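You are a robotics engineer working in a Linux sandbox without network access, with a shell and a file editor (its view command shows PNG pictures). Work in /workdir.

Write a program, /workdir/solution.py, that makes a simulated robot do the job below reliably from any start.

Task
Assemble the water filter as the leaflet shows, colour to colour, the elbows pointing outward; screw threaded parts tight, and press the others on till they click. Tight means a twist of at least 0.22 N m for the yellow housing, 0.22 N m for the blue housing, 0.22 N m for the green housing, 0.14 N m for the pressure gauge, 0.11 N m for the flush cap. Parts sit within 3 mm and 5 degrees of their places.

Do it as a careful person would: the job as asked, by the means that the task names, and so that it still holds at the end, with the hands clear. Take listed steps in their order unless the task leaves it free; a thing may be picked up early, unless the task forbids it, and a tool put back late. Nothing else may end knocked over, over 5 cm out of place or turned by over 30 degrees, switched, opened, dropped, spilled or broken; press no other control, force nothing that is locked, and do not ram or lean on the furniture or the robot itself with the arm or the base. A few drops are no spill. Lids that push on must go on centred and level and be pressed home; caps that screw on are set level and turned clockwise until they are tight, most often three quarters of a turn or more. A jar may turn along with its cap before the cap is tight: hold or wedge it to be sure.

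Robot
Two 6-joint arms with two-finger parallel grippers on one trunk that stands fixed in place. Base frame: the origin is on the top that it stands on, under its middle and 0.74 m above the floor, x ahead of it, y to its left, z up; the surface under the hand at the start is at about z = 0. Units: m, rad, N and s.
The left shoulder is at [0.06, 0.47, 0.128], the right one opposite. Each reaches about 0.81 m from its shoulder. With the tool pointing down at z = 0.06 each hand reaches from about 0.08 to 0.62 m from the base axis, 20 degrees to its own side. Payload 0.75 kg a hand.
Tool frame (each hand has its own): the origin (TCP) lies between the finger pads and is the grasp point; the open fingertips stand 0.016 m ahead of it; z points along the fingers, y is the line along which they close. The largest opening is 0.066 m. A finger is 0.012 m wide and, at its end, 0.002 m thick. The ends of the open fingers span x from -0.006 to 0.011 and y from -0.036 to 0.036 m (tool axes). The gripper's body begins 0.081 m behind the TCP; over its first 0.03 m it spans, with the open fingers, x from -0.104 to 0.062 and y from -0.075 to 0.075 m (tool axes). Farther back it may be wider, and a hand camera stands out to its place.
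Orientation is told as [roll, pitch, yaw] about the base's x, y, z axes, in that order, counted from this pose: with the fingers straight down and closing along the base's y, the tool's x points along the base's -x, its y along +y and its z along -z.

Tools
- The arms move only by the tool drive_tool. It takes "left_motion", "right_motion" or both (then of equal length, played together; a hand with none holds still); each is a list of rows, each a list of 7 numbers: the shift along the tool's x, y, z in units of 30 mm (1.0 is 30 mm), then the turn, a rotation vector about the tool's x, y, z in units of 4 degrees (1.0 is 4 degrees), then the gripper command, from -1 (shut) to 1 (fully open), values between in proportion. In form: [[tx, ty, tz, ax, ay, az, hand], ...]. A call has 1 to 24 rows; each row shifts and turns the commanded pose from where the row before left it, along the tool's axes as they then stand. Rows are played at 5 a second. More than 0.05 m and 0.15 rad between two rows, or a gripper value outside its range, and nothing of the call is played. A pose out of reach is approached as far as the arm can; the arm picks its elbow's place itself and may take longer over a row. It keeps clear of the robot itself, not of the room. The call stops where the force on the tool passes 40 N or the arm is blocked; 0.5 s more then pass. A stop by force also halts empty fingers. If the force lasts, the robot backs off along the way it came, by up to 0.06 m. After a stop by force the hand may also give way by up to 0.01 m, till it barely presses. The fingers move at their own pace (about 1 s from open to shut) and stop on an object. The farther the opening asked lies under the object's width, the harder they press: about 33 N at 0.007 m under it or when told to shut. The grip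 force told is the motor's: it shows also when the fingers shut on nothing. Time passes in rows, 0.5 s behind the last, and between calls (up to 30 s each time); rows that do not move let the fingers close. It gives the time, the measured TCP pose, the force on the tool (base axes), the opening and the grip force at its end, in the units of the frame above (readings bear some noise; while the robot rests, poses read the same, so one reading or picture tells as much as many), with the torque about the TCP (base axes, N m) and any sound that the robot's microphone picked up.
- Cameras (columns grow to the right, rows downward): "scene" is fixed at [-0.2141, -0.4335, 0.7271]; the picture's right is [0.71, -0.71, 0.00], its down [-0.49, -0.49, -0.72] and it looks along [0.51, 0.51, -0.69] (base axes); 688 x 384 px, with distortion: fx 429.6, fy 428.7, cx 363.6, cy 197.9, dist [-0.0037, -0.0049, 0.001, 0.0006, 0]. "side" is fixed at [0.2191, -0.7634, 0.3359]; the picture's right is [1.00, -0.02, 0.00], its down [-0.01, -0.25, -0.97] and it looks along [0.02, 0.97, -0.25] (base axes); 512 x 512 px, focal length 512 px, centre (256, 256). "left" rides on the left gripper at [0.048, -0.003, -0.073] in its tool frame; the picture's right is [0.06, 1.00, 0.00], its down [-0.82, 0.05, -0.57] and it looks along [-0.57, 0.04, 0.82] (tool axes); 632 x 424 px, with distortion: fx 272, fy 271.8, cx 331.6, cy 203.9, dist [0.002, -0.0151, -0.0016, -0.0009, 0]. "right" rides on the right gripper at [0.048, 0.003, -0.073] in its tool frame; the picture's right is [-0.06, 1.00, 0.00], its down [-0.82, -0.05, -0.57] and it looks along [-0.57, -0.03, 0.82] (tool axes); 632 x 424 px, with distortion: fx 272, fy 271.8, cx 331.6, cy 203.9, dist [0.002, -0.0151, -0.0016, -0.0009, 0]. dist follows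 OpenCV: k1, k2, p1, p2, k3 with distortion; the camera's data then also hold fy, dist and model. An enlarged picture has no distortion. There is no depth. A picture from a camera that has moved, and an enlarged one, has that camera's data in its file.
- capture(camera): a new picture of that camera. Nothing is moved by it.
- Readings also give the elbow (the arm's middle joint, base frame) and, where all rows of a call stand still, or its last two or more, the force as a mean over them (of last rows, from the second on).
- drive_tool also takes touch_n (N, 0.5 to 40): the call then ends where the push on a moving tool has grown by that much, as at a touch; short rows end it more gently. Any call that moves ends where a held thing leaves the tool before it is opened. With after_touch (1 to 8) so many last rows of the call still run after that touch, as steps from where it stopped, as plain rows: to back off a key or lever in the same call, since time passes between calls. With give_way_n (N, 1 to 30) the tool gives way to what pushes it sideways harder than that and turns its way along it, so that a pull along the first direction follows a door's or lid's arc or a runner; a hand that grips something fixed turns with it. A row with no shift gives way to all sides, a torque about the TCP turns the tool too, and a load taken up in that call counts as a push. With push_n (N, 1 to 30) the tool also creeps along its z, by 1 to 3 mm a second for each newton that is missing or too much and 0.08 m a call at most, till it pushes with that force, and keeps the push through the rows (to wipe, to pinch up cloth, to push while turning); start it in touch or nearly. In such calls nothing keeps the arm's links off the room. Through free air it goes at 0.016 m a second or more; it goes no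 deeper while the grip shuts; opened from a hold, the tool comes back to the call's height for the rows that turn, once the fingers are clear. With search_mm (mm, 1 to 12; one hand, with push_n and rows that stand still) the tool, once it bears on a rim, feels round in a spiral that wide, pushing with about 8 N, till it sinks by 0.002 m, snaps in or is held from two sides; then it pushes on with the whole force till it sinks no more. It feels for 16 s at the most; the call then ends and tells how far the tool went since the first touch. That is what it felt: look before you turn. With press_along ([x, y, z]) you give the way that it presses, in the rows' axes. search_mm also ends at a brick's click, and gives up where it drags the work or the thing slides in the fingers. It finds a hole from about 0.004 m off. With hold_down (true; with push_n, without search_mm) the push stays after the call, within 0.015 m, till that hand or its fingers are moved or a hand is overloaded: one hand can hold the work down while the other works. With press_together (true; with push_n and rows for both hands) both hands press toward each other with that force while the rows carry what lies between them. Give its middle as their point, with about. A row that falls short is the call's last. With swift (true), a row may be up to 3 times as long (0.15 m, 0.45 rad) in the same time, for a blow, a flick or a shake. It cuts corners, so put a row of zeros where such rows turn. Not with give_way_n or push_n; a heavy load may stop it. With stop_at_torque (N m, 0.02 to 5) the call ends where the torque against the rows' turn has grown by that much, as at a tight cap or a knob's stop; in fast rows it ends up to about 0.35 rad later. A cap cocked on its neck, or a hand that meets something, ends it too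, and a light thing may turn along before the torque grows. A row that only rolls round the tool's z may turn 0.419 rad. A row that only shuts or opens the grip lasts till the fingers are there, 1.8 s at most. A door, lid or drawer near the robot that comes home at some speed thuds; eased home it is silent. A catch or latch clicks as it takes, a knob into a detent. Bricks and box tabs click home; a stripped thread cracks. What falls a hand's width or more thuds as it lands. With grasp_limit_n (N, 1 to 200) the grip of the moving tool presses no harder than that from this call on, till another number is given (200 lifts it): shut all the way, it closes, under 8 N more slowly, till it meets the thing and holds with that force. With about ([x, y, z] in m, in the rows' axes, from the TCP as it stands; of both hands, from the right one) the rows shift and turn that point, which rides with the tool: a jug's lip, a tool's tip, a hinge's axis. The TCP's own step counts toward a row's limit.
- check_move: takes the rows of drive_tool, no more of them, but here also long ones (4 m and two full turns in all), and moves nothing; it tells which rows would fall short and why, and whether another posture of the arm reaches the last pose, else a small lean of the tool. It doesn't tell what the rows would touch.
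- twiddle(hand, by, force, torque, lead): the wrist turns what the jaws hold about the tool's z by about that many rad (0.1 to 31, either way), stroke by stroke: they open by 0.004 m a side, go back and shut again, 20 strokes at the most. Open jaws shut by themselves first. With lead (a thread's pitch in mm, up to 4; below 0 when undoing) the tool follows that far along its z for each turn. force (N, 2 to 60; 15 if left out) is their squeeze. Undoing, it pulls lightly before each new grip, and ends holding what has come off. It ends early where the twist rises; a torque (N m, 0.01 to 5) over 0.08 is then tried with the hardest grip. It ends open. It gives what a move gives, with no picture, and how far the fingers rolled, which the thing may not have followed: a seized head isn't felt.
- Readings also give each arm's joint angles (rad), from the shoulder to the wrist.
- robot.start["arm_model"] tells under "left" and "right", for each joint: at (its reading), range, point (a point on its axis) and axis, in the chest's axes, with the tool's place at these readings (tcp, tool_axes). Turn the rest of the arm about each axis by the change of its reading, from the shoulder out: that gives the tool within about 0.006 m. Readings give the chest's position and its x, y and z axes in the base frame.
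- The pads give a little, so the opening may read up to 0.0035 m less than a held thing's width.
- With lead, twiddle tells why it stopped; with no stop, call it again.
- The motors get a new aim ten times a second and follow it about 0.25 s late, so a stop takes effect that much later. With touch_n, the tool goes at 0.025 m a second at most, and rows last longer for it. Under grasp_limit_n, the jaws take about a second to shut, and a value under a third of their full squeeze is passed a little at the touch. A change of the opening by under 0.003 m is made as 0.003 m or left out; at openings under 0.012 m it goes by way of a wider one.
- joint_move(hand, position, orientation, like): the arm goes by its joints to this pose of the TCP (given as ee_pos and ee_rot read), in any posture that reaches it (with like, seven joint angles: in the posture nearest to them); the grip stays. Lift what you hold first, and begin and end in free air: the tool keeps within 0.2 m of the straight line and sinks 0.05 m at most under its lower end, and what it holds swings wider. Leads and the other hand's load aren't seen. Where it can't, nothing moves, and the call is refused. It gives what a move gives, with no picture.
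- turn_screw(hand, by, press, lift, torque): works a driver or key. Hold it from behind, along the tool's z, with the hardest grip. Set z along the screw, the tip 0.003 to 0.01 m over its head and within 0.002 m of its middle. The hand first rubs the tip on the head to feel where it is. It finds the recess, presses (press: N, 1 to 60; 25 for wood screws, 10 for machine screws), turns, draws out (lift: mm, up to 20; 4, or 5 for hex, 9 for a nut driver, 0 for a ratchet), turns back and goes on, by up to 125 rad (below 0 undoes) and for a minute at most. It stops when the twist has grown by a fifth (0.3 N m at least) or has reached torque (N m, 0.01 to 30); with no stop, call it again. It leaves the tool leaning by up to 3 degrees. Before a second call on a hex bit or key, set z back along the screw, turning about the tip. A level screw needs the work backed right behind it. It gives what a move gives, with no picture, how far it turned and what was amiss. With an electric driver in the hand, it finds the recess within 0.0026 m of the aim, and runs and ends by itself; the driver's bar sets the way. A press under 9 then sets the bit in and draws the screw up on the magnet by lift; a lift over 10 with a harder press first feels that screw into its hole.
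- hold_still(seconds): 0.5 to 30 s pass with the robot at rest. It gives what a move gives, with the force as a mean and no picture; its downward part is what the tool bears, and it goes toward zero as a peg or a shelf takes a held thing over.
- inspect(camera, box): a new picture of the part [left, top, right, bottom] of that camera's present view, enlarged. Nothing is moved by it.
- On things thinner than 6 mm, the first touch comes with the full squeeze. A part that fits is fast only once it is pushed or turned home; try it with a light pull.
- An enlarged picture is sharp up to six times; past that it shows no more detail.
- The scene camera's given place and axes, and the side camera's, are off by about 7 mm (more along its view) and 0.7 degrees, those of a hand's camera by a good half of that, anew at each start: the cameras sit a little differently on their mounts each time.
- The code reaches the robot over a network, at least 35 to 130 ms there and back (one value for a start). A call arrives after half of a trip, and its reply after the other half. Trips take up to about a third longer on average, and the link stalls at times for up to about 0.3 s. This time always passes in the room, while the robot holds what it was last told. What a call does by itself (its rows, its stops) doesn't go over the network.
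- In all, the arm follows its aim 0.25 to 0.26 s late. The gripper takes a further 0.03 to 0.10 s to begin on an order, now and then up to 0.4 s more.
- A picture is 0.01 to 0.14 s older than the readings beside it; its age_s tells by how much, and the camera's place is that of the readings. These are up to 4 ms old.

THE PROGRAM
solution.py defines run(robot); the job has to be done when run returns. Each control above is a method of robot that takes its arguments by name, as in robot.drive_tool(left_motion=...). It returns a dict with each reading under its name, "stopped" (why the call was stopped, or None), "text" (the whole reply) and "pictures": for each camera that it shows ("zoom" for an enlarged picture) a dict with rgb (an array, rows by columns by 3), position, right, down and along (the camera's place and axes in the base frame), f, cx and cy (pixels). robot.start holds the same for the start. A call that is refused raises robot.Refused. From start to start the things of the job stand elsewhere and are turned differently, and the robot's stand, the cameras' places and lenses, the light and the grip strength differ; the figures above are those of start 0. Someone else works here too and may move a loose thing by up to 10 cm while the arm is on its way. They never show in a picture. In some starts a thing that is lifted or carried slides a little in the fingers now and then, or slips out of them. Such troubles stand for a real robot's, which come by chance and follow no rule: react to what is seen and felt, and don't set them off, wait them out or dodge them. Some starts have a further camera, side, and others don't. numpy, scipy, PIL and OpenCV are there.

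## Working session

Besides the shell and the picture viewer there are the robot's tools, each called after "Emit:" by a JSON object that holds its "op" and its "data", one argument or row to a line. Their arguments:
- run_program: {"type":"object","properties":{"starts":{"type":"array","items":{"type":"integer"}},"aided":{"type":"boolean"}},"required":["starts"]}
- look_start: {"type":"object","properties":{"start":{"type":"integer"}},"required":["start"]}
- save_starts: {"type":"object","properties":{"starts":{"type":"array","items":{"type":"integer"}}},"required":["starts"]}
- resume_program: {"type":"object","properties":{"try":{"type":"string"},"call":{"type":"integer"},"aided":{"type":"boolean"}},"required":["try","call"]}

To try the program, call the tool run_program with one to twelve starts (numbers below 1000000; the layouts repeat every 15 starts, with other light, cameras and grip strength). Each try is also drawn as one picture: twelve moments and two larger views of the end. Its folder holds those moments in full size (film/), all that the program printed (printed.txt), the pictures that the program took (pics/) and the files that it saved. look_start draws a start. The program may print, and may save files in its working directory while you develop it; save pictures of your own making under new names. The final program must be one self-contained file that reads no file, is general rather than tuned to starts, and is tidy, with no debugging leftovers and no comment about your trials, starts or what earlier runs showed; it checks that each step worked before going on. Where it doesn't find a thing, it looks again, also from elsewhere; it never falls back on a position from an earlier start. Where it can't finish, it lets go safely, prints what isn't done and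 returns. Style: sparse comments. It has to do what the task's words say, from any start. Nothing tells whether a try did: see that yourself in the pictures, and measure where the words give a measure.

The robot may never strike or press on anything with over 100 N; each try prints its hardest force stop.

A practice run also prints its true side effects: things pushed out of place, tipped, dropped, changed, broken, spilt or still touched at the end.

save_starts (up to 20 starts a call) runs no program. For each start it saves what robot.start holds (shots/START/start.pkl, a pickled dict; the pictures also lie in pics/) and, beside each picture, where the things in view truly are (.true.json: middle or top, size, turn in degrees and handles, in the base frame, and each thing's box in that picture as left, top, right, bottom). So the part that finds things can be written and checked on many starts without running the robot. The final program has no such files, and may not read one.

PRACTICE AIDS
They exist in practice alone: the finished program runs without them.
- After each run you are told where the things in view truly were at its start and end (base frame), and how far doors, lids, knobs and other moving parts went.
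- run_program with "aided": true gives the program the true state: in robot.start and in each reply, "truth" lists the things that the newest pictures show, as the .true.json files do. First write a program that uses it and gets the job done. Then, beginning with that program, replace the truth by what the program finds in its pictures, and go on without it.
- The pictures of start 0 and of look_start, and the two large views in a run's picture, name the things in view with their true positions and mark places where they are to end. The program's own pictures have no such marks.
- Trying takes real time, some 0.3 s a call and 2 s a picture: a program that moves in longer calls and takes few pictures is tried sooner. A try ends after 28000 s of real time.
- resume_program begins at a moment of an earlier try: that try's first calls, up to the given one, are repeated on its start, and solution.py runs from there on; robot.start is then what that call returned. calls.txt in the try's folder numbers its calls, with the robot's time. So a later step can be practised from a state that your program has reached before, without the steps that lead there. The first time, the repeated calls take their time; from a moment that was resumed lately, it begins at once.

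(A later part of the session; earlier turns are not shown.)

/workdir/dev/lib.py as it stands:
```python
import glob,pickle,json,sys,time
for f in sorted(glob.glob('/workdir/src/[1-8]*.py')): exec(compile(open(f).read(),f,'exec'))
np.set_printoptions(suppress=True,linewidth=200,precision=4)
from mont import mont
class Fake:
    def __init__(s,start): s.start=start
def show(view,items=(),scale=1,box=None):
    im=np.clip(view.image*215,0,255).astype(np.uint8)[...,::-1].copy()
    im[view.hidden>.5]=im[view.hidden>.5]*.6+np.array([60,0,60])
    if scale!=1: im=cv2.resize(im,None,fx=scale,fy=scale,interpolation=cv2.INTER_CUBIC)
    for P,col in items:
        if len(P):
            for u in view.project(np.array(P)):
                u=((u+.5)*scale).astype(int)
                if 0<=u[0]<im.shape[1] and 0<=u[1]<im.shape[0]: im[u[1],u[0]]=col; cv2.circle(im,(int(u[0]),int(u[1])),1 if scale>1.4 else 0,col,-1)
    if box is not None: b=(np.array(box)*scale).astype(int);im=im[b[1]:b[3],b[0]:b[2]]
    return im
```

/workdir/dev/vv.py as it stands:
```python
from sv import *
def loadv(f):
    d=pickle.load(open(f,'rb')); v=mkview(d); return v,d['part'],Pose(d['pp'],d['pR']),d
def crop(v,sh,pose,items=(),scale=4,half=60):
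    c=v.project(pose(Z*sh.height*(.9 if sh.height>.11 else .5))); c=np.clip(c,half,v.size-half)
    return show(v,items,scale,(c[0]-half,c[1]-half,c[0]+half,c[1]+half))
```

```bash
cd /workdir; cat src/70_plan.py
```

```text
class Seat:
    """Where a part ends. entry: how far above that its foot meets the pin; passing: what it has to get over first."""

    def __init__(self, label, name, place, entry, height=0.0, yaw=0.0, twist=0.0, passing=0.0, base=None):
        self.label, self.name, self.entry, self.twist, self.base = label, name, entry, twist, base
        self.local, self.passing = Pose((*place, DECK + height), turn(Z * yaw)), max(passing, entry)
        self.part = None


def leaflet_steps():
    housings = [Seat(c + ' housing', c + ' housing', p, 0.008, 0.004, twist=0.22, passing=0.096) for c, p in NECKS.items()]
    return [*(Seat(f'seal ring on the {c} neck', 'seal ring', p, 0.012) for c, p in NECKS.items()),
            *(Seat(c + ' cartridge', c + ' cartridge', p, 0.018) for c, p in NECKS.items()),
            *housings,
            *(Seat('vent cap on the ' + h.name, 'vent cap', h.local.p[:2], 0.01, 0.12, base=h) for h in housings),
            Seat('flush cap', 'flush cap', PORTS['grey'], 0.012, twist=0.11),
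            Seat('pressure gauge', 'pressure gauge', PORTS['white'], 0.012, twist=0.14),
            Seat('tap grip', 'tap grip', PORTS['black'], 0.013),
            Seat('orange elbow', 'orange elbow', PORTS['orange'], 0.013, yaw=np.pi / 2),
            Seat('teal elbow', 'teal elbow', PORTS['teal'], 0.013, yaw=-np.pi / 2)]


class Leg:
    """One carry: the arm, its pose in the part's frame, and the part's pose at the end."""

    def __init__(self, arm, hand, target, lean=0.0, final=False):
        self.arm, self.hand, self.target, self.lean, self.final = arm, hand, target, lean, final


class Planner:
    """Chooses arm, grip and turn for a part, by way of a free spot on the table where one carry won't do."""
    LEANS = (0, 0.15, 0.3, 0.45, 0.6)
    YAWS = np.arange(24) * np.pi / 12

    def __init__(self, bench, part):
        self.bench, self.part, self.shape, self.space = bench, part, part.shape, bench.space([part])
        self.points, self.body, self.allowed = hand_points(part.opening), Space([], bench.body()), {}

    def cost(self, arm, tool, rise=0.03):
        q = arm.joints_for(tool)
        if min(arm.chain.slack(q), arm.chain.slack(arm.joints_for(tool.moved(Z * rise)))) < 0:
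            return np.inf
        forearm = np.linspace(*arm.chain.links(q + arm.offsets)[2][2:4], 8)
        gap = min(self.space.gaps(forearm).min() - 0.035, *(self.space.clearance(tool.moved(Z * up), self.points) for up in (0, 0.025, 0.06)))
        if gap < 0.002:
            return np.inf
        margin = self.body.clearance(tool, self.points)
        if margin < 0.028:
            if q.tobytes() not in self.allowed:
                self.allowed[q.tobytes()] = arm.allows(tool)
            if not self.allowed[q.tobytes()]:
                return np.inf
        mishaps = sum(other is arm and norm(pose.p - tool.p) < 0.07 and norm(pose.R - tool.R) < 0.4 for other, pose in self.bench.mishaps)
        return 3 * mishaps + (max(0, 0.018 - gap) / 0.008) ** 2 + (max(0, 0.028 - margin) / 0.005) ** 2 + 0.1 * q[5] ** 2 + 0.6 * q[3] ** 2

    def grips(self, final):
        """Each way to hold the part: its offset, and the turns about the part that come to the same grip."""
        if self.shape is RING:
            return [(aside, self.YAWS) for aside in (0.0255, -0.0255)]
        if self.shape.period > np.pi:
            return [(0, [middle + off]) for middle in (np.pi, 0)[:2 - final] for off in (0, 0.3, -0.3)]
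        return [(0, [0, np.pi] if self.shape.period else self.YAWS)]

    def best_turn(self, arm, pose, yaws, lean, aside):
        if self.shape is RING and self.bench.on_rack(pose):
            yaws = bearing(self.bench.rack.R[:, 1]) - bearing(pose.R[:, 0]) + np.array([0, np.pi])
        return min((self.cost(arm, pose @ self.shape.hand(yaw, lean, aside)), yaw) for yaw in yaws)

    def stroke(self, arm, pose, lean):
        """The first yaw and the length of the longest clockwise turn that the hand can make on the part."""
        first = bearing(pose.p - arm.chain.shoulder) - bearing(pose.R[:, 0])
        best, run = (0, 0), 0
        for yaw in first + np.arange(-2.7, 2.71, 0.1):
            run = run + 1 if self.cost(arm, pose @ self.shape.hand(yaw, lean), 0.015) < 2.5 + 0.1 * (yaw - first) ** 2 else 0
            best = max(best, ((run - 1) * 0.1, yaw))
        return best[1], best[0]

    def leg(self, arm, lean, pose, target, aside, yaws, end):
        cost, yaw = self.best_turn(arm, pose, yaws, lean, aside)
        return cost, Leg(arm, self.shape.hand(yaw, lean, aside), target @ Pose(R=turn(Z * (end - yaw))), lean, True)

    def endings(self, seat):
        """Each way to hold the part at its seat, with its cost."""
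        target = self.bench.manifold @ seat.local
        for arm in self.bench.arms:
            for lean in self.LEANS:
                for aside, yaws in self.grips(True):
                    if seat.twist:
                        yaw, length = self.stroke(arm, target, lean)
                        cost = 3 / length ** 2 if length > 0.7 else np.inf
                    else:
                        cost, yaw = self.best_turn(arm, target.moved(Z * seat.entry * (self.shape is RING)), yaws, lean, aside)
                    if cost < np.inf:
                        yield cost + (lean / self.shape.ease) ** 2, arm, lean, target, aside, yaws, yaw

    def last_leg(self, endings, pose):
        best = (np.inf, None)
        for cost, arm, lean, *rest in endings:
            if cost < best[0]:
                more, leg = self.leg(arm, lean, pose, *rest)
                best = min(best, (cost + more, leg), key=first_item)
        return best

    def spots(self, arms):
        """Free places on the table, those that the arms reach best first."""
        grid = lattice(np.arange(0.1, 0.53, 0.02), np.arange(-0.36, 0.37, 0.02), [0.01])
        room = self.space.gaps(grid)[:, 1:].min(1) - max(self.shape.span, self.shape.height / 2 * self.part.fallen)
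        far = sum(np.maximum(np.linalg.norm((grid - arm.chain.shoulder)[:, :2], axis=1) - 0.47, 0) for arm in arms)
        cost = far / 0.05 + np.maximum(0.065 - room, 0) / 0.015 + 2 * np.linalg.norm(grid - self.part.pose.p, axis=1)
        found = []
        for spot in grid[room > 0.025][np.argsort(cost[room > 0.025])] * [1, 1, 0]:
            if len(found) < 5 and all(norm(spot - other) > 0.05 for other in found):
                found.append(spot)
        return found

    def fallen_grips(self, pose, leans):
        """Grips that close level across a fallen part, as (cost, arm, hand, lean, the axis to tip it about)."""
        shape, axis = self.shape, pose.R[:, 2]
        for yaw in self.YAWS[::2] if pose.tilt > 2.6 else [bearing(-axis)]:
            hinge = np.cross(Z, heading(yaw))
            across = shape.hull @ pose.R.T @ hinge
            pad = pose(Z * shape.hold) + hinge * (across.min() + across.max()) / 2
            for lean in leans:
                for R in (tool_axes(yaw, lean), tool_axes(yaw + np.pi, -lean)):
                    tool = Pose(pad, R) @ Pose(-PAD)
                    tool = tool.moved(Z * max(0, self.part.floor + 0.0015 - tool(self.points[-8:])[:, 2].min()))
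                    for arm in self.bench.arms:
                        yield self.cost(arm, tool), arm, pose.inv @ tool, lean, hinge

    def resting_places(self, arm, hand, R):
        """Where the part can be put down with such axes, turned any way about the upright, with the costs."""
        rest = Pose(R=R) if R[2, 2] > 0.999 else self.shape.resting(R)
        for spot in self.spots([arm]):
            for yaw in self.YAWS:
                target = Pose(spot, turn(Z * yaw)) @ rest
                yield self.cost(arm, target @ hand), target

    def righting(self):
        """Tips a fallen part toward upright in the fingers, or first lays it where that can be done."""
        pose, best = self.part.pose, (np.inf, None)
        angle = np.pi / 2 if pose.tilt > 2.6 else pose.tilt
        leans = angle / 2 + np.array([0, -0.13, 0.13])
        for cost, arm, hand, _, hinge in sorted(self.fallen_grips(pose, leans), key=first_item)[:8]:
            if cost < best[0]:
                more, target = min(self.resting_places(arm, hand, turn(hinge * angle) @ pose.R), key=first_item, default=(np.inf, None))
                best = min(best, (cost + more, Leg(arm, hand, target)), key=first_item)
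        log('   tipping', best[0])
        if best[0] > 9:
            for cost, arm, hand, lean, _ in sorted(self.fallen_grips(pose, (0, 0.3, -0.3)), key=lambda grip: grip[0] + 4 * grip[3] ** 2)[:3]:
                for more, target in sorted(self.resting_places(arm, hand, pose.R), key=first_item)[:50]:
                    if 4 + cost + more < best[0]:
                        after = min(grip[0] for grip in self.fallen_grips(target, leans[:1]))
                        best = min(best, (4 + cost + more + after, Leg(arm, hand, target)), key=first_item)
        if best[0] == np.inf:
            raise Trouble('it has fallen where no hand gets at it')
        log('   righting', best[0], best[1].arm.side, best[1].target.p * 1000, np.degrees(best[1].target.tilt))
        return best[1]

    def plan(self, seat):
        if self.part.fallen:
            return self.righting()
        endings = sorted(self.endings(seat), key=first_item)
        if not endings:
            raise Trouble('no hand gets to its seat')
        if self.part.threaded:
            _, arm, lean, target, _, _, yaw = endings[0]
            self.part.pose = Pose(self.part.pose.p, target.R)
            return Leg(arm, self.shape.hand(yaw, lean), target, lean, True)
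        best = self.last_leg(endings, self.part.pose)
        log('   direct', best[0], [(round(e[0], 2), e[1].side, e[2]) for e in endings[:4]])
        if best[0] > endings[0][0] + 2:
            starts = [(self.best_turn(arm, self.part.pose, yaws, lean, aside), arm, lean, aside, yaws)
                      for arm in self.bench.arms for lean in (*self.LEANS, -0.4) for aside, yaws in self.grips(False)]
            starts = sorted(((cost + 4 * lean ** 2, yaw, arm, lean, *rest) for (cost, yaw), arm, lean, *rest in starts), key=first_item)
            for spot in self.spots([starts[0][2], endings[0][1]]):
                for pose in (Pose(spot, turn(Z * yaw)) for yaw in (self.YAWS[::3] if self.shape.period else [0])):
                    after = 2 + self.last_leg(endings[:6], pose)[0]
                    for cost, yaw, arm, lean, aside, yaws in starts:
                        if after + cost < best[0]:
                            more, end = self.best_turn(arm, pose, yaws, lean, aside)
                            leg = Leg(arm, self.shape.hand(yaw, lean, aside), pose @ Pose(R=turn(Z * (end - yaw))))
                            best = min(best, (after + cost + more, leg), key=first_item)
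        if best[1] is None or best[0] == np.inf:
            raise Trouble('no hand gets a grip on it')
        log('   plan', best[0], best[1].arm.side, best[1].lean, best[1].target.p * 1000)
        return best[1]
```

```bash
cd /workdir; cat src/80_job.py src/90_run.py
```

```text
class Job:
    PITCH = 0.002

    def __init__(self, robot):
        self.seats = leaflet_steps()
        self.bench = Bench(robot, [seat.name for seat in self.seats])
        self.arm = self.part = self.grip = None

    def holding(self):
        width = self.part.shape.width
        return max(0.4 * width, width - 0.006) < self.arm.opening < (self.part.opening - 0.005 if self.part.fallen else width + 0.004)

    def see(self, spread=0.005, rise=0.0015):
        """Measures the part where it stands."""
        part, view = self.part, self.bench.picture(self.arm, self.part)
        spreads = [spread, spread, rise, 1e-4, 1e-4, 0.2 if part.shape.period or part.fallen else 1e-4]
        steps = (0, -1.8 * spread, 1.8 * spread)
        fit = best_fit(view, part.shape, part.pose, spreads, [(x, y, 0, 0, 0, 0) for x in steps for y in steps], pivot=part.middle)
        log('   see', fit.pose.minus(part.pose) * 1000, fit.count, fit.share); dbg(view, part, fit.pose, 'see')
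        if fit.count < 15 or fit.share < 0.25:
            raise Trouble('it is not where it was')
        part.pose = fit.pose

    def see_in_hand(self, seat=None):
        """Measures the part in the fingers and, near its seat, the hand against the manifold."""
        arm, shape, bench = self.arm, self.part.shape, self.bench
        if not self.holding():
            raise Trouble('it is not in the fingers')
        view, tool = bench.picture(arm, self.part), arm.tool
        spreads = np.array([0.003, 0.0007, 0.003, min(0.008, shape.sway), shape.sway, 0.1 if shape.period > np.pi else 1e-4])
        slides = [np.r_[tool.R @ (x, 0, z), tool.R @ Y * sway * shape.sway]
                  for z in (0, 0.004, 0.008) for x, sway in ((0, 0), (0.004, 0), (-0.004, 0), (0, 1.5), (0, -1.5))]
        held = Fit(view, shape, tool @ self.grip, spreads * [0.3, 1, 0.3, 1, 0.4, 1], (5, 3, 2), tool(PAD), tool.R)
        slid = best_fit(view, shape, tool @ self.grip, spreads, slides, pivot=tool(PAD), axes=tool.R)
        fit = slid if slid.count > 1.15 * held.count + 5 else held
        log('   in hand', (tool.inv @ fit.pose).minus(self.grip) * 1000, fit.count, fit.share, held.count, slid.count)
        if fit.count < 12 or fit.share < 0.2:
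            dbg(view, self.part, fit.pose, 'lost')
            if seat:
                raise Trouble('it has slid in the fingers')
            return
        self.grip = tool.inv @ fit.pose
        dbg(view, self.part, fit.pose, 'hand', tp=tool.p, tR=tool.R)
        if seat:
            base = seat.base.part if seat.base else None
            hide_fingers(view, arm)
            for other in bench.parts:
                if other is self.part or other.pose and other.shape is not RING and not base:
                    view.hide((fit.pose if other is self.part else other.pose)(other.shape.skin))
            looks, pose = (base.shape, base.pose) if base else (lambda eye: DISCS, bench.manifold)
            mark = Fit(view, looks, pose, [0.002, 0.002, 0.0002 if base else 0.002] + [0.003] * 3, (6, 3, 2), tool.p)
            log('   fix', (pose @ mark.pose.inv @ tool).minus(tool) * 1000, mark.count, mark.share)
            if mark.share < 0.2 and mark.wanted > 30:
                raise Trouble('its seat is not where it was')
            if mark.count >= 15:
                arm.fix = (pose @ mark.pose.inv @ tool).minus(arm.chain.pose(arm.q + arm.offsets))
            if base: dbg(view, base, mark.pose, 'base')

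    def clear_of(self, pose, hand):
        """The lift that takes the fingers off the part."""
        return Z * (pose(self.part.shape.hull)[:, 2].max() + 0.025 - (pose @ hand)(PAD)[2])

    def grip_pose(self, hand):
        """The tool's pose for a grip, kept from digging into what the part lies on."""
        tool = self.part.pose @ hand
        lowest = tool(hand_points(self.part.opening)[-8:])[:, 2].min()
        return tool if self.bench.on_rack(self.part.pose) else tool.moved(Z * max(0, self.part.floor - lowest))

    def close_on(self, hand):
        """Brings the open fingers down round the part and shuts them."""
        arm, part = self.arm, self.part
        arm.width, up = part.opening, self.clear_of(part.pose, hand)
        for _ in range(3):
            hover = (part.pose @ hand).moved(up)
            self.bench.travel(arm, arm.within_reach(hover, hover(PAD)) or hover)
            self.see()
            if norm((part.pose @ hand)(PAD) + up - arm.tool(PAD)) < 0.006:
                break
        short = Z * 0.007 * (part.shape is RING)
        arm.lower(self.grip_pose(hand).moved(short), PAD, 0.002)
        self.see(0.002)
        if norm(self.grip_pose(hand)(PAD) + short - arm.tool(PAD)) > 0.0018:
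            arm.lower(self.grip_pose(hand).moved(short), PAD, 0.0012)
        if short.any():
            arm.move(self.grip_pose(hand), 0.003, touching=True)
        arm.jaws(0)
        found = hand.inv.nudged((arm.tool.inv @ part.pose).minus(hand.inv) * [1, 0, 1, 0, 1, part.shape.period > np.pi])
        log('   shut', arm.opening * 1000, found.minus(hand.inv) * 1000)
        self.grip = found
        if not self.holding():
            raise Trouble('the fingers missed it')

    def take(self, leg):
        self.bench.use(leg.arm)
        self.arm = leg.arm
        self.arm.fix = np.zeros(6)
        self.close_on(leg.hand)
        if not self.part.threaded:
            self.arm.move(self.arm.tool.moved(Z * 0.02), 0.01)
            self.see_in_hand()

    def at(self, target, rise=0.0):
        return target.moved(Z * rise) @ self.grip.inv

    def carry(self, target, rise):
        goal = self.at(target, rise)
        self.bench.travel(self.arm, self.arm.within_reach(goal, goal(self.grip.p)) or goal, [self.part], self.grip(self.part.shape.skin))

    def let_go(self, pose):
        arm, shape = self.arm, self.part.shape
        arm.relax()
        arm.jaws(0.014 if shape is RING else self.part.opening)
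        self.part.pose, self.grip = pose, None
        arm.move(arm.tool.moved(self.clear_of(pose, pose.inv @ arm.tool)), 0.012)

    def set_down(self, target):
        self.carry(target, 0.02)
        self.see_in_hand()
        self.arm.move(self.at(target, -0.002), 0.004, touching=True)
        self.let_go(target.nudged((self.arm.tool @ self.grip).minus(target) * [1, 1, 0, 0, 0, 1]))

    def height(self, target):
        return self.arm.tool(self.grip.p)[2] - target.p[2]

    def enter(self, seat, target):
        """Lowers the part onto its pin or neck; gives the place to aim at."""
        arm, sleeved = self.arm, seat.passing > seat.entry
        self.carry(target, seat.passing + 0.02)
        self.see_in_hand(seat)
        if sleeved:
            above = self.at(target, seat.passing + 0.006)
            arm.move(arm.within_reach(above, above(self.grip.p)) or above, 0.005)
            arm.move(self.at(target, seat.passing - 0.012), 0.004, touching=True)
            if self.height(target) > seat.passing - 0.005:
                raise Trouble('it does not go over the cartridge')
        for attempt in range(8):
            aim = target.moved(heading(attempt * 2.4) * 0.001 * (attempt > 1))
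            arm.move(self.at(aim, seat.entry + 0.012), 0.008)
            self.see_in_hand(seat)
            if self.part.shape is RING:
                if arm.lower(self.at(target, NECK + 0.002 + max(0, TIP - self.grip.p[2])), self.grip.p):
                    return target
                continue
            arm.lower(self.at(aim, seat.entry + (0.008 if sleeved else 0.003)), self.grip.p)
            arm.move(self.at(aim, seat.entry - 0.003), 0.002, touching=True, rest=1)
            first = self.height(target)
            log('   touch', (arm.tool(self.grip.p) - target.p) * 1000, arm.force, tr(self.part.name))
            if sleeved:
                return aim
            arm.push(arm.joints_for(self.at(aim, seat.entry - 0.009)), self.grip.p, 2)
            log('   probe', (arm.tool(self.grip.p) - target.p) * 1000, arm.force, tr(self.part.name))
            if self.height(target) < min(first - 0.002, seat.entry - 0.004) and norm((arm.tool(self.grip.p) - aim.p)[:2]) < 0.0035:
                return aim
        raise Trouble('it does not go on')

    def bear_down(self, goal, point, pushes, steer=0.0):
        """Presses a point of the tool down with each force and sideways shift in turn, until the click."""
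        arm, drift = self.arm, np.zeros(3)
        out = unit((goal.p - arm.chain.shoulder) * [1, 1, 0])
        for force, ahead, aside in pushes:
            if 'snap' in arm.heard:
                break
            try:
                arm.push(arm.joints_for(goal.moved(drift + ahead * out + aside * np.cross(Z, out))), point, force)
            except Trouble:
                break
            miss = goal(point) - arm.tool(point)
            if 'snap' not in arm.heard and (norm(miss[:2]) > 0.007 or miss[2] > 0.008):
                raise Trouble('it slides off its pin')
            drift += steer * miss * [1, 1, 0]
            log('   push', force, ahead, aside, (arm.tool(point) - goal(point)) * 1000, arm.force, arm.heard, tr(self.part.name))

    def press(self, seat, aim, leg):
        """Presses the part home in the fingers or, if need be, with the shut fingertips on its top."""
        arm, shape, ahead = self.arm, self.part.shape, 0.013 * leg.lean
        pushes = [(force, ahead, 0) for force in (4, 9, 14, 19, 24, 28) if not shape.period]
        if seat.entry > 0.015:
            pushes += [(30, *shift) for shift in ((0.003, 0), (-0.003, 0), (0.006, 0), (-0.006, 0), (0, 0.008), (0, -0.008), (0, 0))]
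        self.bear_down(self.at(aim, 0.002), self.grip.p, pushes)
        R = arm.tool.R
        self.let_go(aim)
        if 'snap' not in arm.heard:
            self.align(aim, leg.hand)
            if self.part.pose.p[2] - aim.p[2] > seat.entry - 0.003:
                raise Trouble('it has not gone onto its pin')
            arm.jaws(0, 15)
            corner = Z * TIP + X * 0.004 * (leg.lean > 0)
            top = Pose(aim.p + Z * (shape.height + 0.001), R) @ Pose(-corner)
            arm.lower(top.moved(Z * 0.006), corner, 0.001)
            self.bear_down(top, corner, [(force, ahead, 0) for force in (4, 8, 12, 16, 20, 24, 28, 32)], 0.7)
            arm.relax()
            arm.move(top.moved(Z * 0.01))
            arm.jaws(shape.opening)
        if 'snap' not in arm.heard:
            raise Trouble('it does not click')
        if abs(self.see_seated(aim)[5]) > 0.08:
            raise Trouble('it has clicked on askew')

    def align(self, home, hand):
        """Turns a part on its pin until it points the right way; once clicked on it no longer turns."""
        arm = self.arm
        for _ in range(5):
            error = self.see_seated(home)[5]
            if abs(error) < 0.03:
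                return
            arm.lower(self.part.pose @ hand, PAD, 0.001)
            arm.jaws(0, 15)
            self.turn(arm.tool, home.p, error, touching=True, rest=1)
            self.let_go(self.part.pose)
        raise Trouble('it does not point the right way')

    def drop_ring(self, home):
        """Lets a ring fall round its neck. One that hangs is pushed in at its low side and down at its high side."""
        arm = self.arm
        self.let_go(home)
        for _ in range(4):
            if self.see_seated(home)[2] < 0.0028 and self.part.pose.tilt < 0.13:
                return
            low, planner = unit(self.part.pose.R[:, 2] * [1, 1, 0]), Planner(self.bench, self.part)
            tips = min((Pose(home.p + Z * 0.025, tool_axes(bearing(low) + side)) @ Pose(-Z * TIP) for side in (np.pi / 2, -np.pi / 2)),
                       key=lambda tool: planner.cost(arm, tool))
            arm.jaws(0, 15)
            for out, stroke in ((0.039, [(0.039, 0.022), (0.028, 0.0235), (0.034, 0.022)]), (-0.026, [(-0.026, 0.021)])):
                self.bench.travel(arm, tips.moved(low * out))
                arm.lower(tips.moved(low * out - Z * 0.005), Z * TIP, 0.001)
                for reach, depth in (*stroke, (out, 0)):
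                    arm.move(tips.moved(low * reach - Z * depth), 0.004, touching=True)
            arm.jaws(0.04)
        raise Trouble('it hangs on the neck')

    def turn(self, start, centre, angle, force=0, **options):
        """Turns the hand clockwise from a pose about an upright axis, following the thread; False at a stop."""
        parts = np.linspace(0, angle, 2 + int(abs(angle) / 0.12))[1:]
        way = [start.spun(centre, -Z * part).moved(-Z * max(part, 0) * self.PITCH / (2 * np.pi)) for part in parts]
        way = map(self.arm.joints_for, way)
        return self.arm.follow([q + force * self.arm.give(q, PAD) for q in way], **options)

    def tighten(self, centre, twist):
        """Winds the wrist up in small steps with the hardest grip; True once the part bears the twist."""
        arm = self.arm
        arm.jaws(0)
        start, lead = arm.tool, arm.aim - arm.q
        for angle in np.arange(1, 11) * 0.015:
            arm.command([arm.joints_for(start.spun(centre, -Z * angle)) + lead], rest=1)
            log('   tighten', angle, arm.twist, (arm.tool.minus(start)[5] + angle) * 1000)
            if arm.twist > twist and arm.tool.minus(start)[5] + angle > 0.025:
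                return True
        return False

    def screw(self, seat, aim, lean):
        arm, part, home = self.arm, self.part, self.bench.manifold @ seat.local
        yaw, length = Planner(self.bench, part).stroke(arm, home, lean)
        hand, rise = part.shape.hand(yaw, lean), np.clip(self.height(home), 0, seat.entry)
        start, tight = self.at(aim, rise), False
        log('   stroke', yaw, length)
        for _ in range(int(40 / max(length, 0.7))):
            part.threaded, part.pose = True, home.moved(Z * rise)
            arm.jaws(0, 0.5 / part.shape.width)
            if not self.holding():
                raise Trouble('the fingers missed it')
            self.grip = arm.tool.inv @ part.pose
            free = self.turn(start, home.p, length, 3, touching=True, stop_at_torque=0.18)
            log('   turned', free, arm.twist, (arm.tool(self.grip.p) - home.p) * 1000, tr(part.name))
            tight = (not free or arm.twist > 0.2) and self.tighten(home.p, 0.15 + 1.5 * seat.twist)
            if tight:
                break
            rise = np.clip(self.height(home), 0, rise)
            arm.relax()
            arm.jaws(part.shape.opening)
            start = home.moved(Z * rise) @ hand
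            done = (bearing(start.R[:, 1]) - bearing(arm.tool.R[:, 1]) + 0.3) % (2 * np.pi) - 0.3
            self.turn(start.spun(home.p, -Z * done), home.p, -done)
            arm.lower(start, PAD, 0.001, 0.006)
        self.let_go(home)
        rise = self.see_seated(home, 0.003)[2]
        part.threaded = rise < seat.entry - 0.002
        if not tight or rise > 0.0035:
            raise Trouble('it does not screw down tight')

    def see_seated(self, home, expected=np.inf):
        """Measures how far the part is off its place; also from elsewhere if that is unclear or higher than expected."""
        arm, part, bench, found = self.arm, self.part, self.bench, []
        tilt = 0.15 if part.shape is RING else 1e-4
        spreads = [0.0006 + 0.01 * tilt] * 2 + [0.004, tilt, tilt, 0.2 if part.shape.period else 1e-4]
        hung = [np.r_[0.004 * low + 0.007 * Z, 0.3 * np.cross(Z, low)] for low in (X, Y, -X, -Y)]
        starts = [np.zeros(6)] + (hung if part.shape is RING else [np.r_[0.006 * Z, 0, 0, 0]])
        for sight in (None, (0, 0.3), (1.2, 0.2), (-1.2, 0.2)):
            view = bench.look(arm, part.middle, *sight, home.p[2] + part.shape.height + 0.04) if sight else bench.picture(arm)
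            fit = view and best_fit(view, part.shape, home, spreads, starts, pivot=home(part.shape.middle))
            if fit: log('   seated', fit.pose.minus(home) * 1000, fit.count, fit.share, tr(part.name)); dbg(view, part, fit.pose, 'seated')
            if fit and fit.count >= 25 and fit.share >= (0.45 if part.shape is RING else 0.22):
                found.append(fit.pose.minus(home))
                if found[0][2] < expected:
                    break
        if not found:
            raise Trouble('it is not on its seat')
        part.pose = home.nudged(np.median(found, 0))
        return part.pose.minus(home)

    def fetch(self, seat):
        """Gets the part into a grip that suits its seat, standing it up or handing it over on the table if need be."""
        for _ in range(7):
            leg = Planner(self.bench, self.part).plan(seat)
            self.take(leg)
            if leg.final:
                return leg
            self.set_down(leg.target)
        raise Trouble('no hand gets it to its seat')

    def fit(self, seat):
        home = self.bench.manifold @ seat.local
        loose = [part for part in self.bench.parts if part.name == seat.name and part.pose and not part.seat]
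        if not loose:
            raise Trouble('it was not found')
        self.part = part = min(loose, key=lambda p: norm(p.pose.p - home.p))
        leg = self.fetch(seat)
        self.arm.heard = ''
        aim = leg.target if part.threaded else self.enter(seat, leg.target)
        if seat.twist:
            self.screw(seat, aim, leg.lean)
        elif part.shape is RING:
            self.drop_ring(aim)
        else:
            self.press(seat, aim, leg)
        log('END', seat.label, tr(part.name))
        part.pose, part.seat, seat.part, self.part = leg.target, seat, part, None

    def put_away(self):
        """Takes the part in the fingers back to the table."""
        arm, part = self.arm, self.part
        R = part.pose.R if part.fallen else np.eye(3)
        arm.move(arm.tool.moved(Z * 0.02), 0.005)
        part.pose = Pose(arm.tool(self.grip.p), R)
        cost, target = min(Planner(self.bench, part).resting_places(arm, self.grip.inv, R), key=first_item, default=(np.inf, None))
        if cost == np.inf:
            raise Trouble('no room to put it down')
        self.set_down(target)

    def free_hand(self):
        if self.part and self.arm:
            self.bench.mishaps.append((self.arm, self.arm.tool))
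            if self.grip and self.holding() and not self.part.threaded:
                self.put_away()
            else:
                self.arm.relax()
                self.arm.jaws(self.part.opening)
        self.part = self.arm = self.grip = None

    def work(self):
        """Does the steps in their order; after any trouble, or a shift of the manifold, all things are found anew."""
        unsure = not self.bench.surveyed
        for seat in self.seats:
            for _ in range(6):
                try:
                    if unsure:
                        self.free_hand()
                        self.bench.start_up()
                        self.bench.survey()
                    unsure = False
                    if not seat.part:
                        save((self, None)); log('STEP', seat.label)
                        self.fit(seat)
                        unsure = norm(self.arm.fix[:2]) > 0.0035
                    break
                except (Trouble, self.bench.robot.Refused) as trouble:
                    log('TROUBLE', seat.label, trouble, tr(seat.name))
                    print(f'{seat.label}: {trouble}')
                    unsure = True
            else:
                return

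    def finish(self):
        """Lets go, takes both hands clear and tells what is not done."""
        for step, *arguments in ((self.free_hand,), *((self.bench.park, arm) for arm in self.bench.arms)):
            try:
                step(*arguments)
            except (Trouble, self.bench.robot.Refused) as trouble:
                print(f'clearing the hands: {trouble}')
        left = [seat.label for seat in self.seats if not seat.part]
        print('Not done: ' + ', '.join(left) if left else 'The filter is assembled.')


def run(robot):
    job = Job(robot)
    try:
        job.work()
    finally:
        job.finish()
```

```bash
cd /workdir; cat src/40_parts.py
```

```text
class Lathe:
    """A turned piece: (radius, height) corners in mm from foot to top, each with the colour of the face after it.

    flank: how far from its axis the eye has to be, per height, to make out its edges.
    """

    def __init__(self, corners, pose=Pose(), flank=0.0):
        self.flank = flank
        self.corners = np.array([c[:2] for c in corners]) / 1000
        self.colours, self.pose = [c[2] for c in corners], pose
        self.faces = unit(np.diff(self.corners, axis=0))
        self.normals = self.faces[:, ::-1] * [1, -1]

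    def contains(self, points):
        local = self.pose.inv(points)
        radius, inside = np.hypot(local[..., 0], local[..., 1]), np.zeros(points.shape[:-1], bool)
        for (r0, z0), (r1, z1) in zip(self.corners, self.corners[1:]):
            if z1 > z0:
                inside |= (local[..., 2] > z0) & (local[..., 2] <= z1) & (radius < r0 + (r1 - r0) * (local[..., 2] - z0) / (z1 - z0) - 3e-4)
        return inside & (local[..., 2] > self.corners[0, 1] + 3e-4) & (local[..., 2] < self.corners[-1, 1] - 3e-4)

    def edges(self, eye):
        eye, R = self.pose.inv(eye), self.pose.R.T
        usable = [c is not None and np.hypot(*eye[:2]) >= self.flank * abs(eye[2]) for c in self.colours]
        for i, (r, z) in enumerate(self.corners[1:-1]):
            count = int(np.clip(r * 6000, 28, 72))
            out = heading(np.arange(count) * 2 * np.pi / count)
            points = r * out + Z * z
            normals = [n[0] * out + n[1] * Z for n in self.normals[i:i + 2]]
            seen = [((eye - points) * n).sum(1) > 0 for n in normals]
            convex = self.faces[i + 1] @ self.normals[i] < -0.1
            for k in (0, 1):
                if usable[i + k]:
                    face = self.faces[i + k] * (1 - 2 * k)
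                    other = self.colours[i + 1 - k]
                    rim = seen[k] & (~seen[1 - k] & convex | seen[1 - k] & (other != self.colours[i + k]) & (k == 0 or not usable[i]))
                    yield self.pose(points[rim]), np.cross(Z, out[rim]) @ R, (face[0] * out[rim] + face[1] * Z) @ R, self.colours[i + k]
        for i, (nr, nz) in enumerate(self.normals):
            (r, z), length = self.corners[i], norm(self.corners[i + 1] - self.corners[i])
            cosine = (nr * r + nz * (z - eye[2])) / (nr * np.hypot(*eye[:2]) + 1e-12)
            if usable[i] and abs(cosine) < 1 and length > 0.0035:
                for out in heading(bearing(eye) + np.arccos(cosine) * np.array([1, -1])):
                    face = self.faces[i, 0] * out + self.faces[i, 1] * Z
                    points = r * out + Z * z + np.arange(0.001, length - 0.0005, 0.0015)[:, None] * face
                    yield self.pose(points), np.tile(face @ R, (len(points), 1)), np.tile((nr * out + nz * Z) @ R, (len(points), 1)), self.colours[i]


class Washer:
    def __init__(self, inner, outer, thickness, colour):
        self.radii, self.thickness, self.colour = (inner, outer), thickness, colour

    def contains(self, points):
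        radius = np.hypot(points[..., 0], points[..., 1])
        return (radius > self.radii[0] + 3e-4) & (radius < self.radii[1] - 3e-4) & (np.abs(points[..., 2] - 0.002) < 0.001)

    def edges(self, eye):
        out = heading(np.arange(72) * np.pi / 36)
        core, along = np.mean(self.radii) * out + Z * 0.002, np.cross(Z, out)
        for side in (1, -1):
            outward = side * unit(np.cross(along, eye - core))
            wide = np.sign((outward * out).sum(1))[:, None] * out * np.diff(self.radii)
            yield core + (wide + np.sign(outward[:, 2:]) * Z * self.thickness) / 2, along, outward, self.colour


class Block:
    """A box with rounded edges."""

    def __init__(self, centre, half, rounding, colour):
        self.centre, self.half, self.rounding, self.colour = np.array(centre), np.array(half), rounding, colour

    def contains(self, points):
        return np.linalg.norm(np.maximum(np.abs(points - self.centre) - self.half + self.rounding, 0), axis=-1) < self.rounding - 3e-4

    def edges(self, eye):
        core, axes = self.half - self.rounding, np.eye(3)
        for i in range(3):
            for a, b in ((a * axes[i - 1], b * axes[i - 2]) for a in (1, -1) for b in (1, -1)):
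                corner = self.centre + (a + b) * core
                outward = unit(np.cross(axes[i], eye - corner))
                outward *= np.sign(outward @ (a + b))
                if min(outward @ a, outward @ b) > 0:
                    points = corner + self.rounding * outward + np.arange(-core[i], core[i], 0.0012)[:, None] * axes[i]
                    yield points, np.tile(axes[i], (len(points), 1)), np.tile(outward, (len(points), 1)), self.colour


class Shape:
    """A part's looks and how it is held. Its origin is the middle of its foot; a spout or blade lies along x.

    level: the height of its most telling cross-section. sway: how far it may swing between the pads. ease: how far
    the hand may lean with it. falls: each way it can lie, as its tilt and the side that it tilts to, in degrees.
    rough: the depth of its flutes.
    """

    def __init__(self, pieces, colour, radius, height, level, hold, width=None, boxes=None, period=0, sway=0.06, ease=0.35, falls=(), rough=0.0):
        self.pieces, self.colour, self.radius, self.height, self.level, self.hold = pieces, colour, radius, height, level, hold
        self.width, self.period, self.sway, self.ease, self.rough = width or 2 * radius, period, sway, ease, rough
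        self.opening = min(MAX_OPEN, self.width + 0.02)
        self.boxes = boxes or [((0, 0, 0), (0, 0, height), radius)]
        self.skin = np.concatenate([circles(swell, np.linspace(low[2], high[2], 2 + int((high[2] - low[2]) / 0.025))) + (x, 0, 0)
                                    for low, high, swell in self.boxes for x in {low[0], high[0]}])
        self.span, self.middle = np.hypot(*self.skin[:, :2].T).max(), Z * height / 2
        across = np.arange(-self.span, self.span, 0.001)
        cloud = lattice(across, across, np.arange(0.0005, height, 0.001))
        cloud = cloud[self.contains(cloud)]
        self.hull = cloud[ConvexHull(cloud).vertices]
        self.rests = [Pose()] + [self.resting(turn(Y * tilt) @ turn(-Z * side)) for tilt, side in np.radians(falls)]

    def resting(self, R):
        """The pose with these axes that lies on a floor, its middle over the origin."""
        return Pose(-R @ self.middle * [1, 1, 0] + Z * (0.0005 - (self.hull @ R[2]).min()), R)

    def turns(self, rest, step):
        """The turns about the upright that make a resting part look different."""
        return np.arange(0, (2 * np.pi if np.sin(rest.tilt) > 0.1 else self.period or step) - 1e-6, step)

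    def contains(self, points):
        return np.any([piece.contains(points) for piece in self.pieces], axis=0)

    def __call__(self, eye):
        outline = Outline(self.rough)
        for piece in self.pieces:
            for points, along, outward, colour in piece.edges(eye):
                if len(points):
                    ray = points[:, None] + np.r_[1:12, 12:110:4][:, None] / 1000 * unit(eye - points)[:, None]
                    outline.add(points, along, outward, colour, keep=~self.contains(ray).any(1))
        return outline

    def hand(self, yaw, lean, aside=0.0):
        """The tool's pose, in the part's frame, for a grip."""
        return Pose(Z * self.hold + heading(yaw) * 0.003 * (lean < 0), tool_axes(yaw, lean)) @ Pose(Y * aside - PAD)


def cartridge(c):
    band = {'yellow': 'white', 'blue': 'black', 'green': None}[c]
    body = Lathe([(0, 0, c), (15.9, 0, c), (15.9, 20.5, band), (15.9, 39.7, c), (15.9, 69.8, band), (15.9, 86, c), (15.9, 95, c),
                  (12.8, 100, c), (0, 100, c)])
    return Shape([body], c, 0.016, 0.1, 0.093, 0.042, ease=0.1, falls=[(90, 0)])


def housing(c):
    cap = Lathe([(0, 99, c), (26.6, 99, c), (26.6, 111.3, c), (24.6, 115.8, c), (0, 115.8, c)])
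    nipple = Lathe([(0, 116, None), (4, 116, 'white'), (4, 124.8, 'white'), (3, 125.8, 'white'), (0, 125.8, None)])
    collar = Lathe([(0, 0, None), (26.8, 0, c), (26.8, 21, None), (0, 21, None)], flank=0.8)
    boxes = [((0, 0, 0), (0, 0, 0.116), 0.027), ((0, 0, 0.116), (0, 0, 0.126), 0.004)]
    return Shape([cap, nipple, collar], c, 0.027, 0.126, 0.11, 0.107, boxes=boxes, sway=0.004, ease=0.05, falls=[(90, 0)], rough=0.0004)


def elbow(c):
    spout = Lathe([(0, 9, c), (6.4, 9, c), (6.4, 20.3, None), (5.8, 20.3, 'white'), (5.8, 23.8, 'white'), (0, 23.8, None)],
                  Pose(Z * 0.027, turn(Y * np.pi / 2)))
    body = Lathe([(0, 0, c), (11.6, 0, c), (11.6, 17, c), (10.5, 17, c), (10.5, 33.8, c), (8.4, 37, c), (0, 37, c)])
    boxes = [((0, 0, 0), (0, 0, 0.037), 0.012), ((0.017, 0, 0.02), (0.017, 0, 0.034), 0.008)]
    return Shape([body, spout], c, 0.012, 0.037, 0.027, 0.025, 0.021, boxes, 2 * np.pi, 0.03, falls=[(95, 80), (95, -80), (180, 0)])


def knob(c, radius, height, bevel, hold):
    body = Lathe([(0, 0, 'hole'), (4, 0, c), (radius, 0, c), (radius, height - bevel, c), (radius - bevel, height, c), (0, height, c)])
    return Shape([body], c, radius / 1000, height / 1000, 0.77 * height / 1000, hold, sway=0.02, falls=[(90, 0), (180, 0)])


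def gauge():
    body = Lathe([(0, 0, None), (12, 0, None), (12, 16.3, 'grey'), (20, 16.3, 'grey'), (20, 32, None), (18, 32, 'dial'), (0, 32, None)])
    return Shape([body], 'plain', 0.02, 0.032, 0.0315, 0.024, sway=0.02, falls=[(64, 0), (90, 0), (180, 0)])


def tap():
    hub = Lathe([(0, 0, 'black'), (11.7, 0, 'black'), (11.7, 16.2, 'black'), (0, 16.2, None)])
    blade = Block((0, 0, 0.0231), (0.0197, 0.0058, 0.0069), 0.003, 'black')
    boxes = [((0, 0, 0), (0, 0, 0.017), 0.012), ((-0.015, 0, 0.017), (0.015, 0, 0.03), 0.006)]
    return Shape([hub, blade], 'black', 0.012, 0.03, 0.025, 0.0275, 0.012, boxes, np.pi, 0.03, falls=[(114, 90), (90, 69), (90, -69), (63, 0), (180, 0)])


RING = Shape([Washer(0.0221, 0.0274, 0.0031, 'black')], 'black', 0.0275, 0.004, 0.002, 0.0045, 0.005)
SHAPES = {'seal ring': RING, 'vent cap': knob('red', 8.7, 17, 1.7, 0.0125), 'flush cap': knob('grey', 12.7, 22, 3.2, 0.013),
          'pressure gauge': gauge(), 'tap grip': tap(), 'orange elbow': elbow('orange'), 'teal elbow': elbow('teal')}
for _colour in NECKS:
    SHAPES[_colour + ' cartridge'], SHAPES[_colour + ' housing'] = cartridge(_colour), housing(_colour)


class Part:
    def __init__(self, name, pose=None):
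        self.name, self.shape, self.pose = name, SHAPES[name], pose
        self.seat, self.threaded = None, False

    @property
    def fallen(self):
        return self.shape is not RING and self.pose.tilt > 0.5

    @property
    def opening(self):
        return min(MAX_OPEN, 2 * self.shape.span + 0.02) if self.fallen else self.shape.opening

    @property
    def solids(self):
        return [solid(self.pose, *box) for box in self.shape.boxes]

    @property
    def middle(self):
        return self.pose(self.shape.middle)

    @property
    def floor(self):
        return self.pose(self.shape.hull)[:, 2].min() - 0.0005


def finger_points(opening):
    """Corners of both fingers in the tool's frame."""
    sections = [(0.0065, 0, 0.003, TIP + 0.0005), (0.018, 0.002, 0.017, -0.014), (0.03, 0.004, 0.026, -0.046), (0.025, 0.004, 0.028, -0.075)]
    one = np.array([(s * half, opening / 2 + y, z) for half, *ys, z in sections for y in ys for s in (1, -1)])
    return one, one * [1, -1, 1]
```

```bash
cd /workdir; cat dev/e9.py; cat dev/exp.py; cat dev/e1.py; cat dev/e10.py; cat dev/harness.py; cat dev/sub.py; ls runs | tail -20
```

```text
def run(robot):
    r = spy(robot); s = robot.start
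    ch = Chain(s['arm_model']['right'], np.array(s['chest position']))
    q = np.array(s['right_joint angles'])[Chain.USED]
    for e, w in ((0.45, 2.17), (0.8, 0)):
        aim = q + (e - q[2]) * np.array([0, -0.6, 1, 0, -0.4, 0]); aim[4] = w or aim[4]; pose = ch.pose(aim)
        out = r.joint_move(hand='right', position=pose.p.tolist(), orientation=Rotation.from_matrix(pose.R @ DOWN).as_euler('xyz').tolist(), like=np.insert(aim, 2, 0).tolist())
        log(aim, out['right_joint angles'], out['t'], (pose.p - out['right_ee_pos']) * 1000, out['right_ee_pos'])

def tr(name):
    if not SPY.truth: return ''
    L = [t for t in things() if t['name'] == name]
    if len(L) > 1 and JOB and JOB.arm: L = [min(L, key=lambda t: norm(np.array(t['centre']) - JOB.arm.tool.p))]
    return [(t['centre'], t['yaw'], t['tilt']) for t in L]
JOB = None
def dbg(view, part, pose, tag, extra=(), **kw):
    P = part.shape(pose.inv(view.pose.p)).points
    show(view, [(pose(np.array(P)) if len(P) else [], (255, 0, 255)), (extra, (0, 255, 0))], tag, part=part.name, pp=pose.p, pR=pose.R, **kw)
def resume(robot, path, n=None):
    global JOB
    spy(robot); JOB, SPY.cams = load(path, n)
    for a in JOB.bench.arms: a.read(robot.start)
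    JOB.bench.__dict__.setdefault('mishaps', []); JOB.bench.rounds = max(JOB.bench.__dict__.get('rounds', 0), 0)
    for p in JOB.bench.parts: p.__dict__.setdefault('threaded', False)
    return JOB
def go(job, until=99):
    for seat in job.seats[:until]:
        if not seat.done:
            log('STEP', seat.label)
            job.fit(seat); save((job, SPY.cams))

def dump(name, views):
    out = [dict(raw=np.clip(v.raw, 0, 255).astype(np.uint8), white=v.white, p=v.pose.p, R=v.pose.R, hidden=v.hidden.astype(np.uint8), focal=v.focal, centre=v.centre) for v in views if v]
    b = JOB.bench
    pickle.dump(dict(views=out, mp=b.manifold.p, mR=b.manifold.R, truth=SPY.truth), open(name + '.pkl', 'wb'))
def topple(job, part, spot, yaw, lean=1.2, rise=0.012):
    b = job.bench; job.part = part; pl = Planner(b, part)
    starts = [(pl.best_turn(a, part.pose, yaws, l, aside), l, a, aside) for a in b.arms for l in (-0.3, 0, 0.3) for aside, yaws in pl.grips(False)]
    (c, y), l, a, aside = min(starts, key=lambda s: s[0][0] + 2 * s[1])
    job.take(Leg(a, part.shape.hand(y, l, aside), None, l))
    best = (np.inf, None)
    for sp in [np.array([*spot, 0])] if spot else pl.spots([a]):
        for dy in np.arange(-1.5, 1.6, .3):
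            for ln in (lean, lean - .15, lean - .3):
                tool = Pose(sp, tool_axes(bearing(sp - a.chain.shoulder) + dy, ln)); tool = tool.moved(-((tool @ job.grip)(Z * part.shape.height / 2) - sp) * [1, 1, 0])
                low = min((tool @ job.grip)(part.shape.skin)[:, 2].min() - rise, tool(hand_points(.066))[:, 2].min() - .012); tool = tool.moved(-Z * low)
                best = min(best, (pl.cost(a, tool) + (dy - yaw) ** 2 + 10 * (lean - ln), tool), key=first_item)
    log('topple', part.name, best[0], best[1].p)
    job.carry(best[1] @ job.grip, 0.0); a.jaws(.066, wait=3); job.grip = None; part.pose = None
    a.move(a.tool.moved(Z * .08)); log('TOPPLED', tr(part.name))

def full(job):
    import traceback
    try: job.work()
    except Exception: log('EXC', traceback.format_exc())
    log('DONE', sum(bool(s.part) for s in job.seats))
def run(robot):
    global JOB
    JOB = Job(spy(robot)); full(JOB); JOB.finish()
def run(robot):
    global JOB
    JOB = job = Job(spy(robot)); b = job.bench
    rng = np.random.default_rng(int(robot.start['pictures']['left']['rgb'].sum()) % 100000)
    todo = {job.seats[i].label for i in [rng.integers(0, 3), rng.integers(3, 6), rng.integers(6, 9), rng.integers(9, 12), *rng.choice(np.arange(12, 17), 2, replace=False)]}
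    plain = Bench.travel; now = [None]
    def travel(self, arm, goal, without=(), load=np.zeros((0, 3))):
        if len(load) and now[0] in todo:
            todo.discard(now[0])
            way = self.space(without).route(arm, goal, np.r_[load, hand_points(max(arm.width, arm.opening))])
            arm.follow(way[:1 + rng.integers(len(way))]); log('DROP', job.part.name, tr(job.part.name))
            arm.jaws(min(.066, job.part.shape.width + .012), wait=2); arm.jaws(0, wait=8); SPY.capture(camera='scene')
            log('LANDED', [(t['centre'], t['tilt']) for t in things() if t['name'] == job.part.name]); save((job, None))
            raise Trouble('dropped')
        plain(self, arm, goal, without, load)
    Bench.travel = travel
    seats = job.seats
    for seat in seats:
        if seat.base and not seat.base.part: continue
        now[0], job.seats = seat.label, [seat]
        try:
            job.work()
            if not seat.part: log('FAILED', seat.label); job.free_hand(); b.survey()
        except Exception:
            import traceback; log('EXC', traceback.format_exc())
    job.seats = seats; log('DONE', sum(bool(s.part) for s in seats)); job.finish()
def print(*a, file=None, _p=print):
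    if file: _p(*a, file=file)


import pickle, io, os, sys, time as _time
LOG = open('log.txt', 'w', buffering=1)
np.set_printoptions(suppress=True, linewidth=200, precision=4)
def log(*a):
    print('[%d]' % SPY.n, *[np.round(x, 2) if isinstance(x, (np.ndarray, float)) else x for x in a], file=LOG)
class Spy:
    def __init__(s, r): s.r = r; s.n = 0; s.start = r.start; s.Refused = r.Refused; s.truth = r.start.get('truth'); s.last = r.start; s.all = []
    def watch(s, out):
        now = things(); old = s.__dict__.setdefault('old', {}); L = out if 't' in out else s.last
        for name in {t['name'] for t in now}:
            P = [t for t in now if t['name'] == name]
            for t in P:
                c = np.array(t['centre']); d = min([norm(c - o) for o in old.get(name, [])], default=0)
                far = min(norm(c - L[k + '_ee_pos']) for k in SIDES)
                if d > 0.004 and far > (0.075 if 'housing' in name else 0.035) and (name in old): log('MOVED', name, t['centre'], t['tilt'], 'by', d * 1000, 'hand', far * 1000)
            if len(P) >= len(old.get(name, [])): old[name] = [np.array(t['centre']) for t in P]
            else: old[name] = (old[name] + [np.array(t['centre']) for t in P])[-6:]
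    def __getattr__(s, k):
        f = getattr(s.r, k)
        def g(**kw):
            out = f(**kw); s.n += 1
            if out.get('truth'): s.truth = out['truth']; s.watch(out)
            if 't' in out: s.last = out
            extra = [l for l in out['text'].split('\n') if l.strip() and 'joints allow' not in l and not l.startswith(('t:', 'left_', 'right_', 'chest', 'truth', 'stops so far'))] if k not in ('capture', 'inspect', 'check_move') else []
            if extra or out.get('stopped'): log('   ', k, out.get('stopped') or '', ' | '.join(extra)[:400])
            return out
        return g
class _P(pickle.Pickler):
    def persistent_id(s, o):
        if isinstance(o, Spy): return ('spy', 0)
        if isinstance(o, type) and globals().get(o.__name__) is o and o.__module__ == __name__: return ('cls', o.__name__)
        if isinstance(o, Shape): return ('shape', [k for k, v in SHAPES.items() if v is o][0])
class _U(pickle.Unpickler):
    def persistent_load(s, p): return SPY if p[0] == 'spy' else globals()[p[1]] if p[0] == 'cls' else SHAPES[p[1]]
def save(obj, name=None):
    with open(name or 'state_%d.pkl' % SPY.n, 'wb') as f: _P(f).dump((SPY.n, obj))
    if not name: log('saved')
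def load(path, n=None):
    SPY.n, obj = _U(open('/workdir/runs/' + path, 'rb')).load(); SPY.n = n or SPY.n; return obj
def spy(robot):
    global SPY; SPY = Spy(robot); return SPY
def things():
    t = SPY.truth; return t if isinstance(t, list) else t['things']
def tpose(t):
    y = np.radians(t['yaw']) + {'orange elbow': np.pi, 'tap grip': np.pi / 2}.get(t['name'], 0)
    return Pose([*t['centre'][:2], t['foot_top_z'][0]], turn(Z * y))
def zoom(cam, P, size):
    c = SPY.cams[cam]; d = np.array(P) - c['position']; z = d @ c['along']
    u, v = c['cx'] + c['f'] * (d @ c['right']) / z, c['cy'] + c['f'] * (d @ c['down']) / z
    H, W = c['rgb'].shape[:2]; h = size * c['f'] / z / 2; w = h * W / H
    u = np.clip(u, w, W - w); v = np.clip(v, h, H - h)
    r = SPY.inspect(camera=cam, box=[int(max(0, u - w)), int(max(0, v - h)), int(min(W, u + w)), int(min(H, v + h))]); log('zoom', cam); return r
def show(view, items, name, **extra):
    im = np.clip(view.image * 215, 0, 255).astype(np.uint8)[..., ::-1].copy()
    im[view.hidden > .5] = im[view.hidden > .5] * .7 + np.array([40, 0, 40])
    for P, col in items:
        if len(P):
            for u in np.round(view.project(np.array(P))).astype(int):
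                if 0 <= u[0] < im.shape[1] and 0 <= u[1] < im.shape[0]: im[u[1], u[0]] = col
    cv2.imwrite('v%04d_%s.png' % (SPY.n, name), im)
    with open('v%04d_%s.pkl' % (SPY.n, name), 'wb') as f: pickle.dump(dict(raw=np.clip(view.raw,0,255).astype(np.uint8), white=view.white, p=view.pose.p, R=view.pose.R, hidden=view.hidden.astype(np.uint8), focal=view.focal, centre=view.centre, **extra), f)

def sub(f,a,b,n=1):
    f=f if '/' in f else __import__('glob').glob('/workdir/src/%s*.py'%f)[0]
    s=open(f).read(); assert s.count(a)>=1,(f,a); s=s.replace(a,b) if n==0 else s.replace(a,b,n); open(f,'w').write(s)
059_start27
059_start28
059_start29
060_start30
060_start31
060_start32
060_start33
060_start34
060_start35
060_start36
060_start37
060_start38
060_start39
062_start39
063_start31
063_start34
063_start35
063_start39
064_start39
065_start39
```

```bash
cd /workdir; for d in runs/065*; do echo $d; cat $d/printed.txt | head -40; done; cat dev/seg.sh dev/rep.sh dev/off.py
```

```text
runs/065_start39
#!/bin/bash
# seg.sh run from to [width] [exclude]
cd /workdir; awk -F'[][]' -v a=$2 -v b=$3 '$2>=a && $2<=b' runs/$1/log.txt | grep -vE "${5:-NOTHING}" | sed -E 's/ +/ /g; s/np.float64//g' | cut -c1-${4:-150}
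#!/bin/bash
# short report of the runs whose folders start with $1
cd /workdir; for d in runs/$1*; do echo "== $d $(tail -1 $d/calls.txt)"; grep -E "TROUBLE|MOVED [^s]|EXC|DONE|thud|left the tool|Error|out of reach|crack${2:+|$2}" $d/log.txt | sed -E 's/ +/ /g' | cut -c1-${3:-170} | head -${4:-14}; done
from vv import *
import lib
L=[]
lib.log=lambda *a:print('   ',*[np.round(x,2) if isinstance(x,(np.ndarray,float)) else x for x in a]); lib.tr=lambda n:''
class Rob:
    def check_move(s,**k): return {'text':''}
class U(pickle.Unpickler):
    def persistent_load(s,p): return Rob() if p[0]=='spy' else getattr(lib,p[1]) if p[0]=='cls' else SHAPES[p[1]]
def state(path): return U(open('/workdir/runs/'+path,'rb')).load()[1][0]
```

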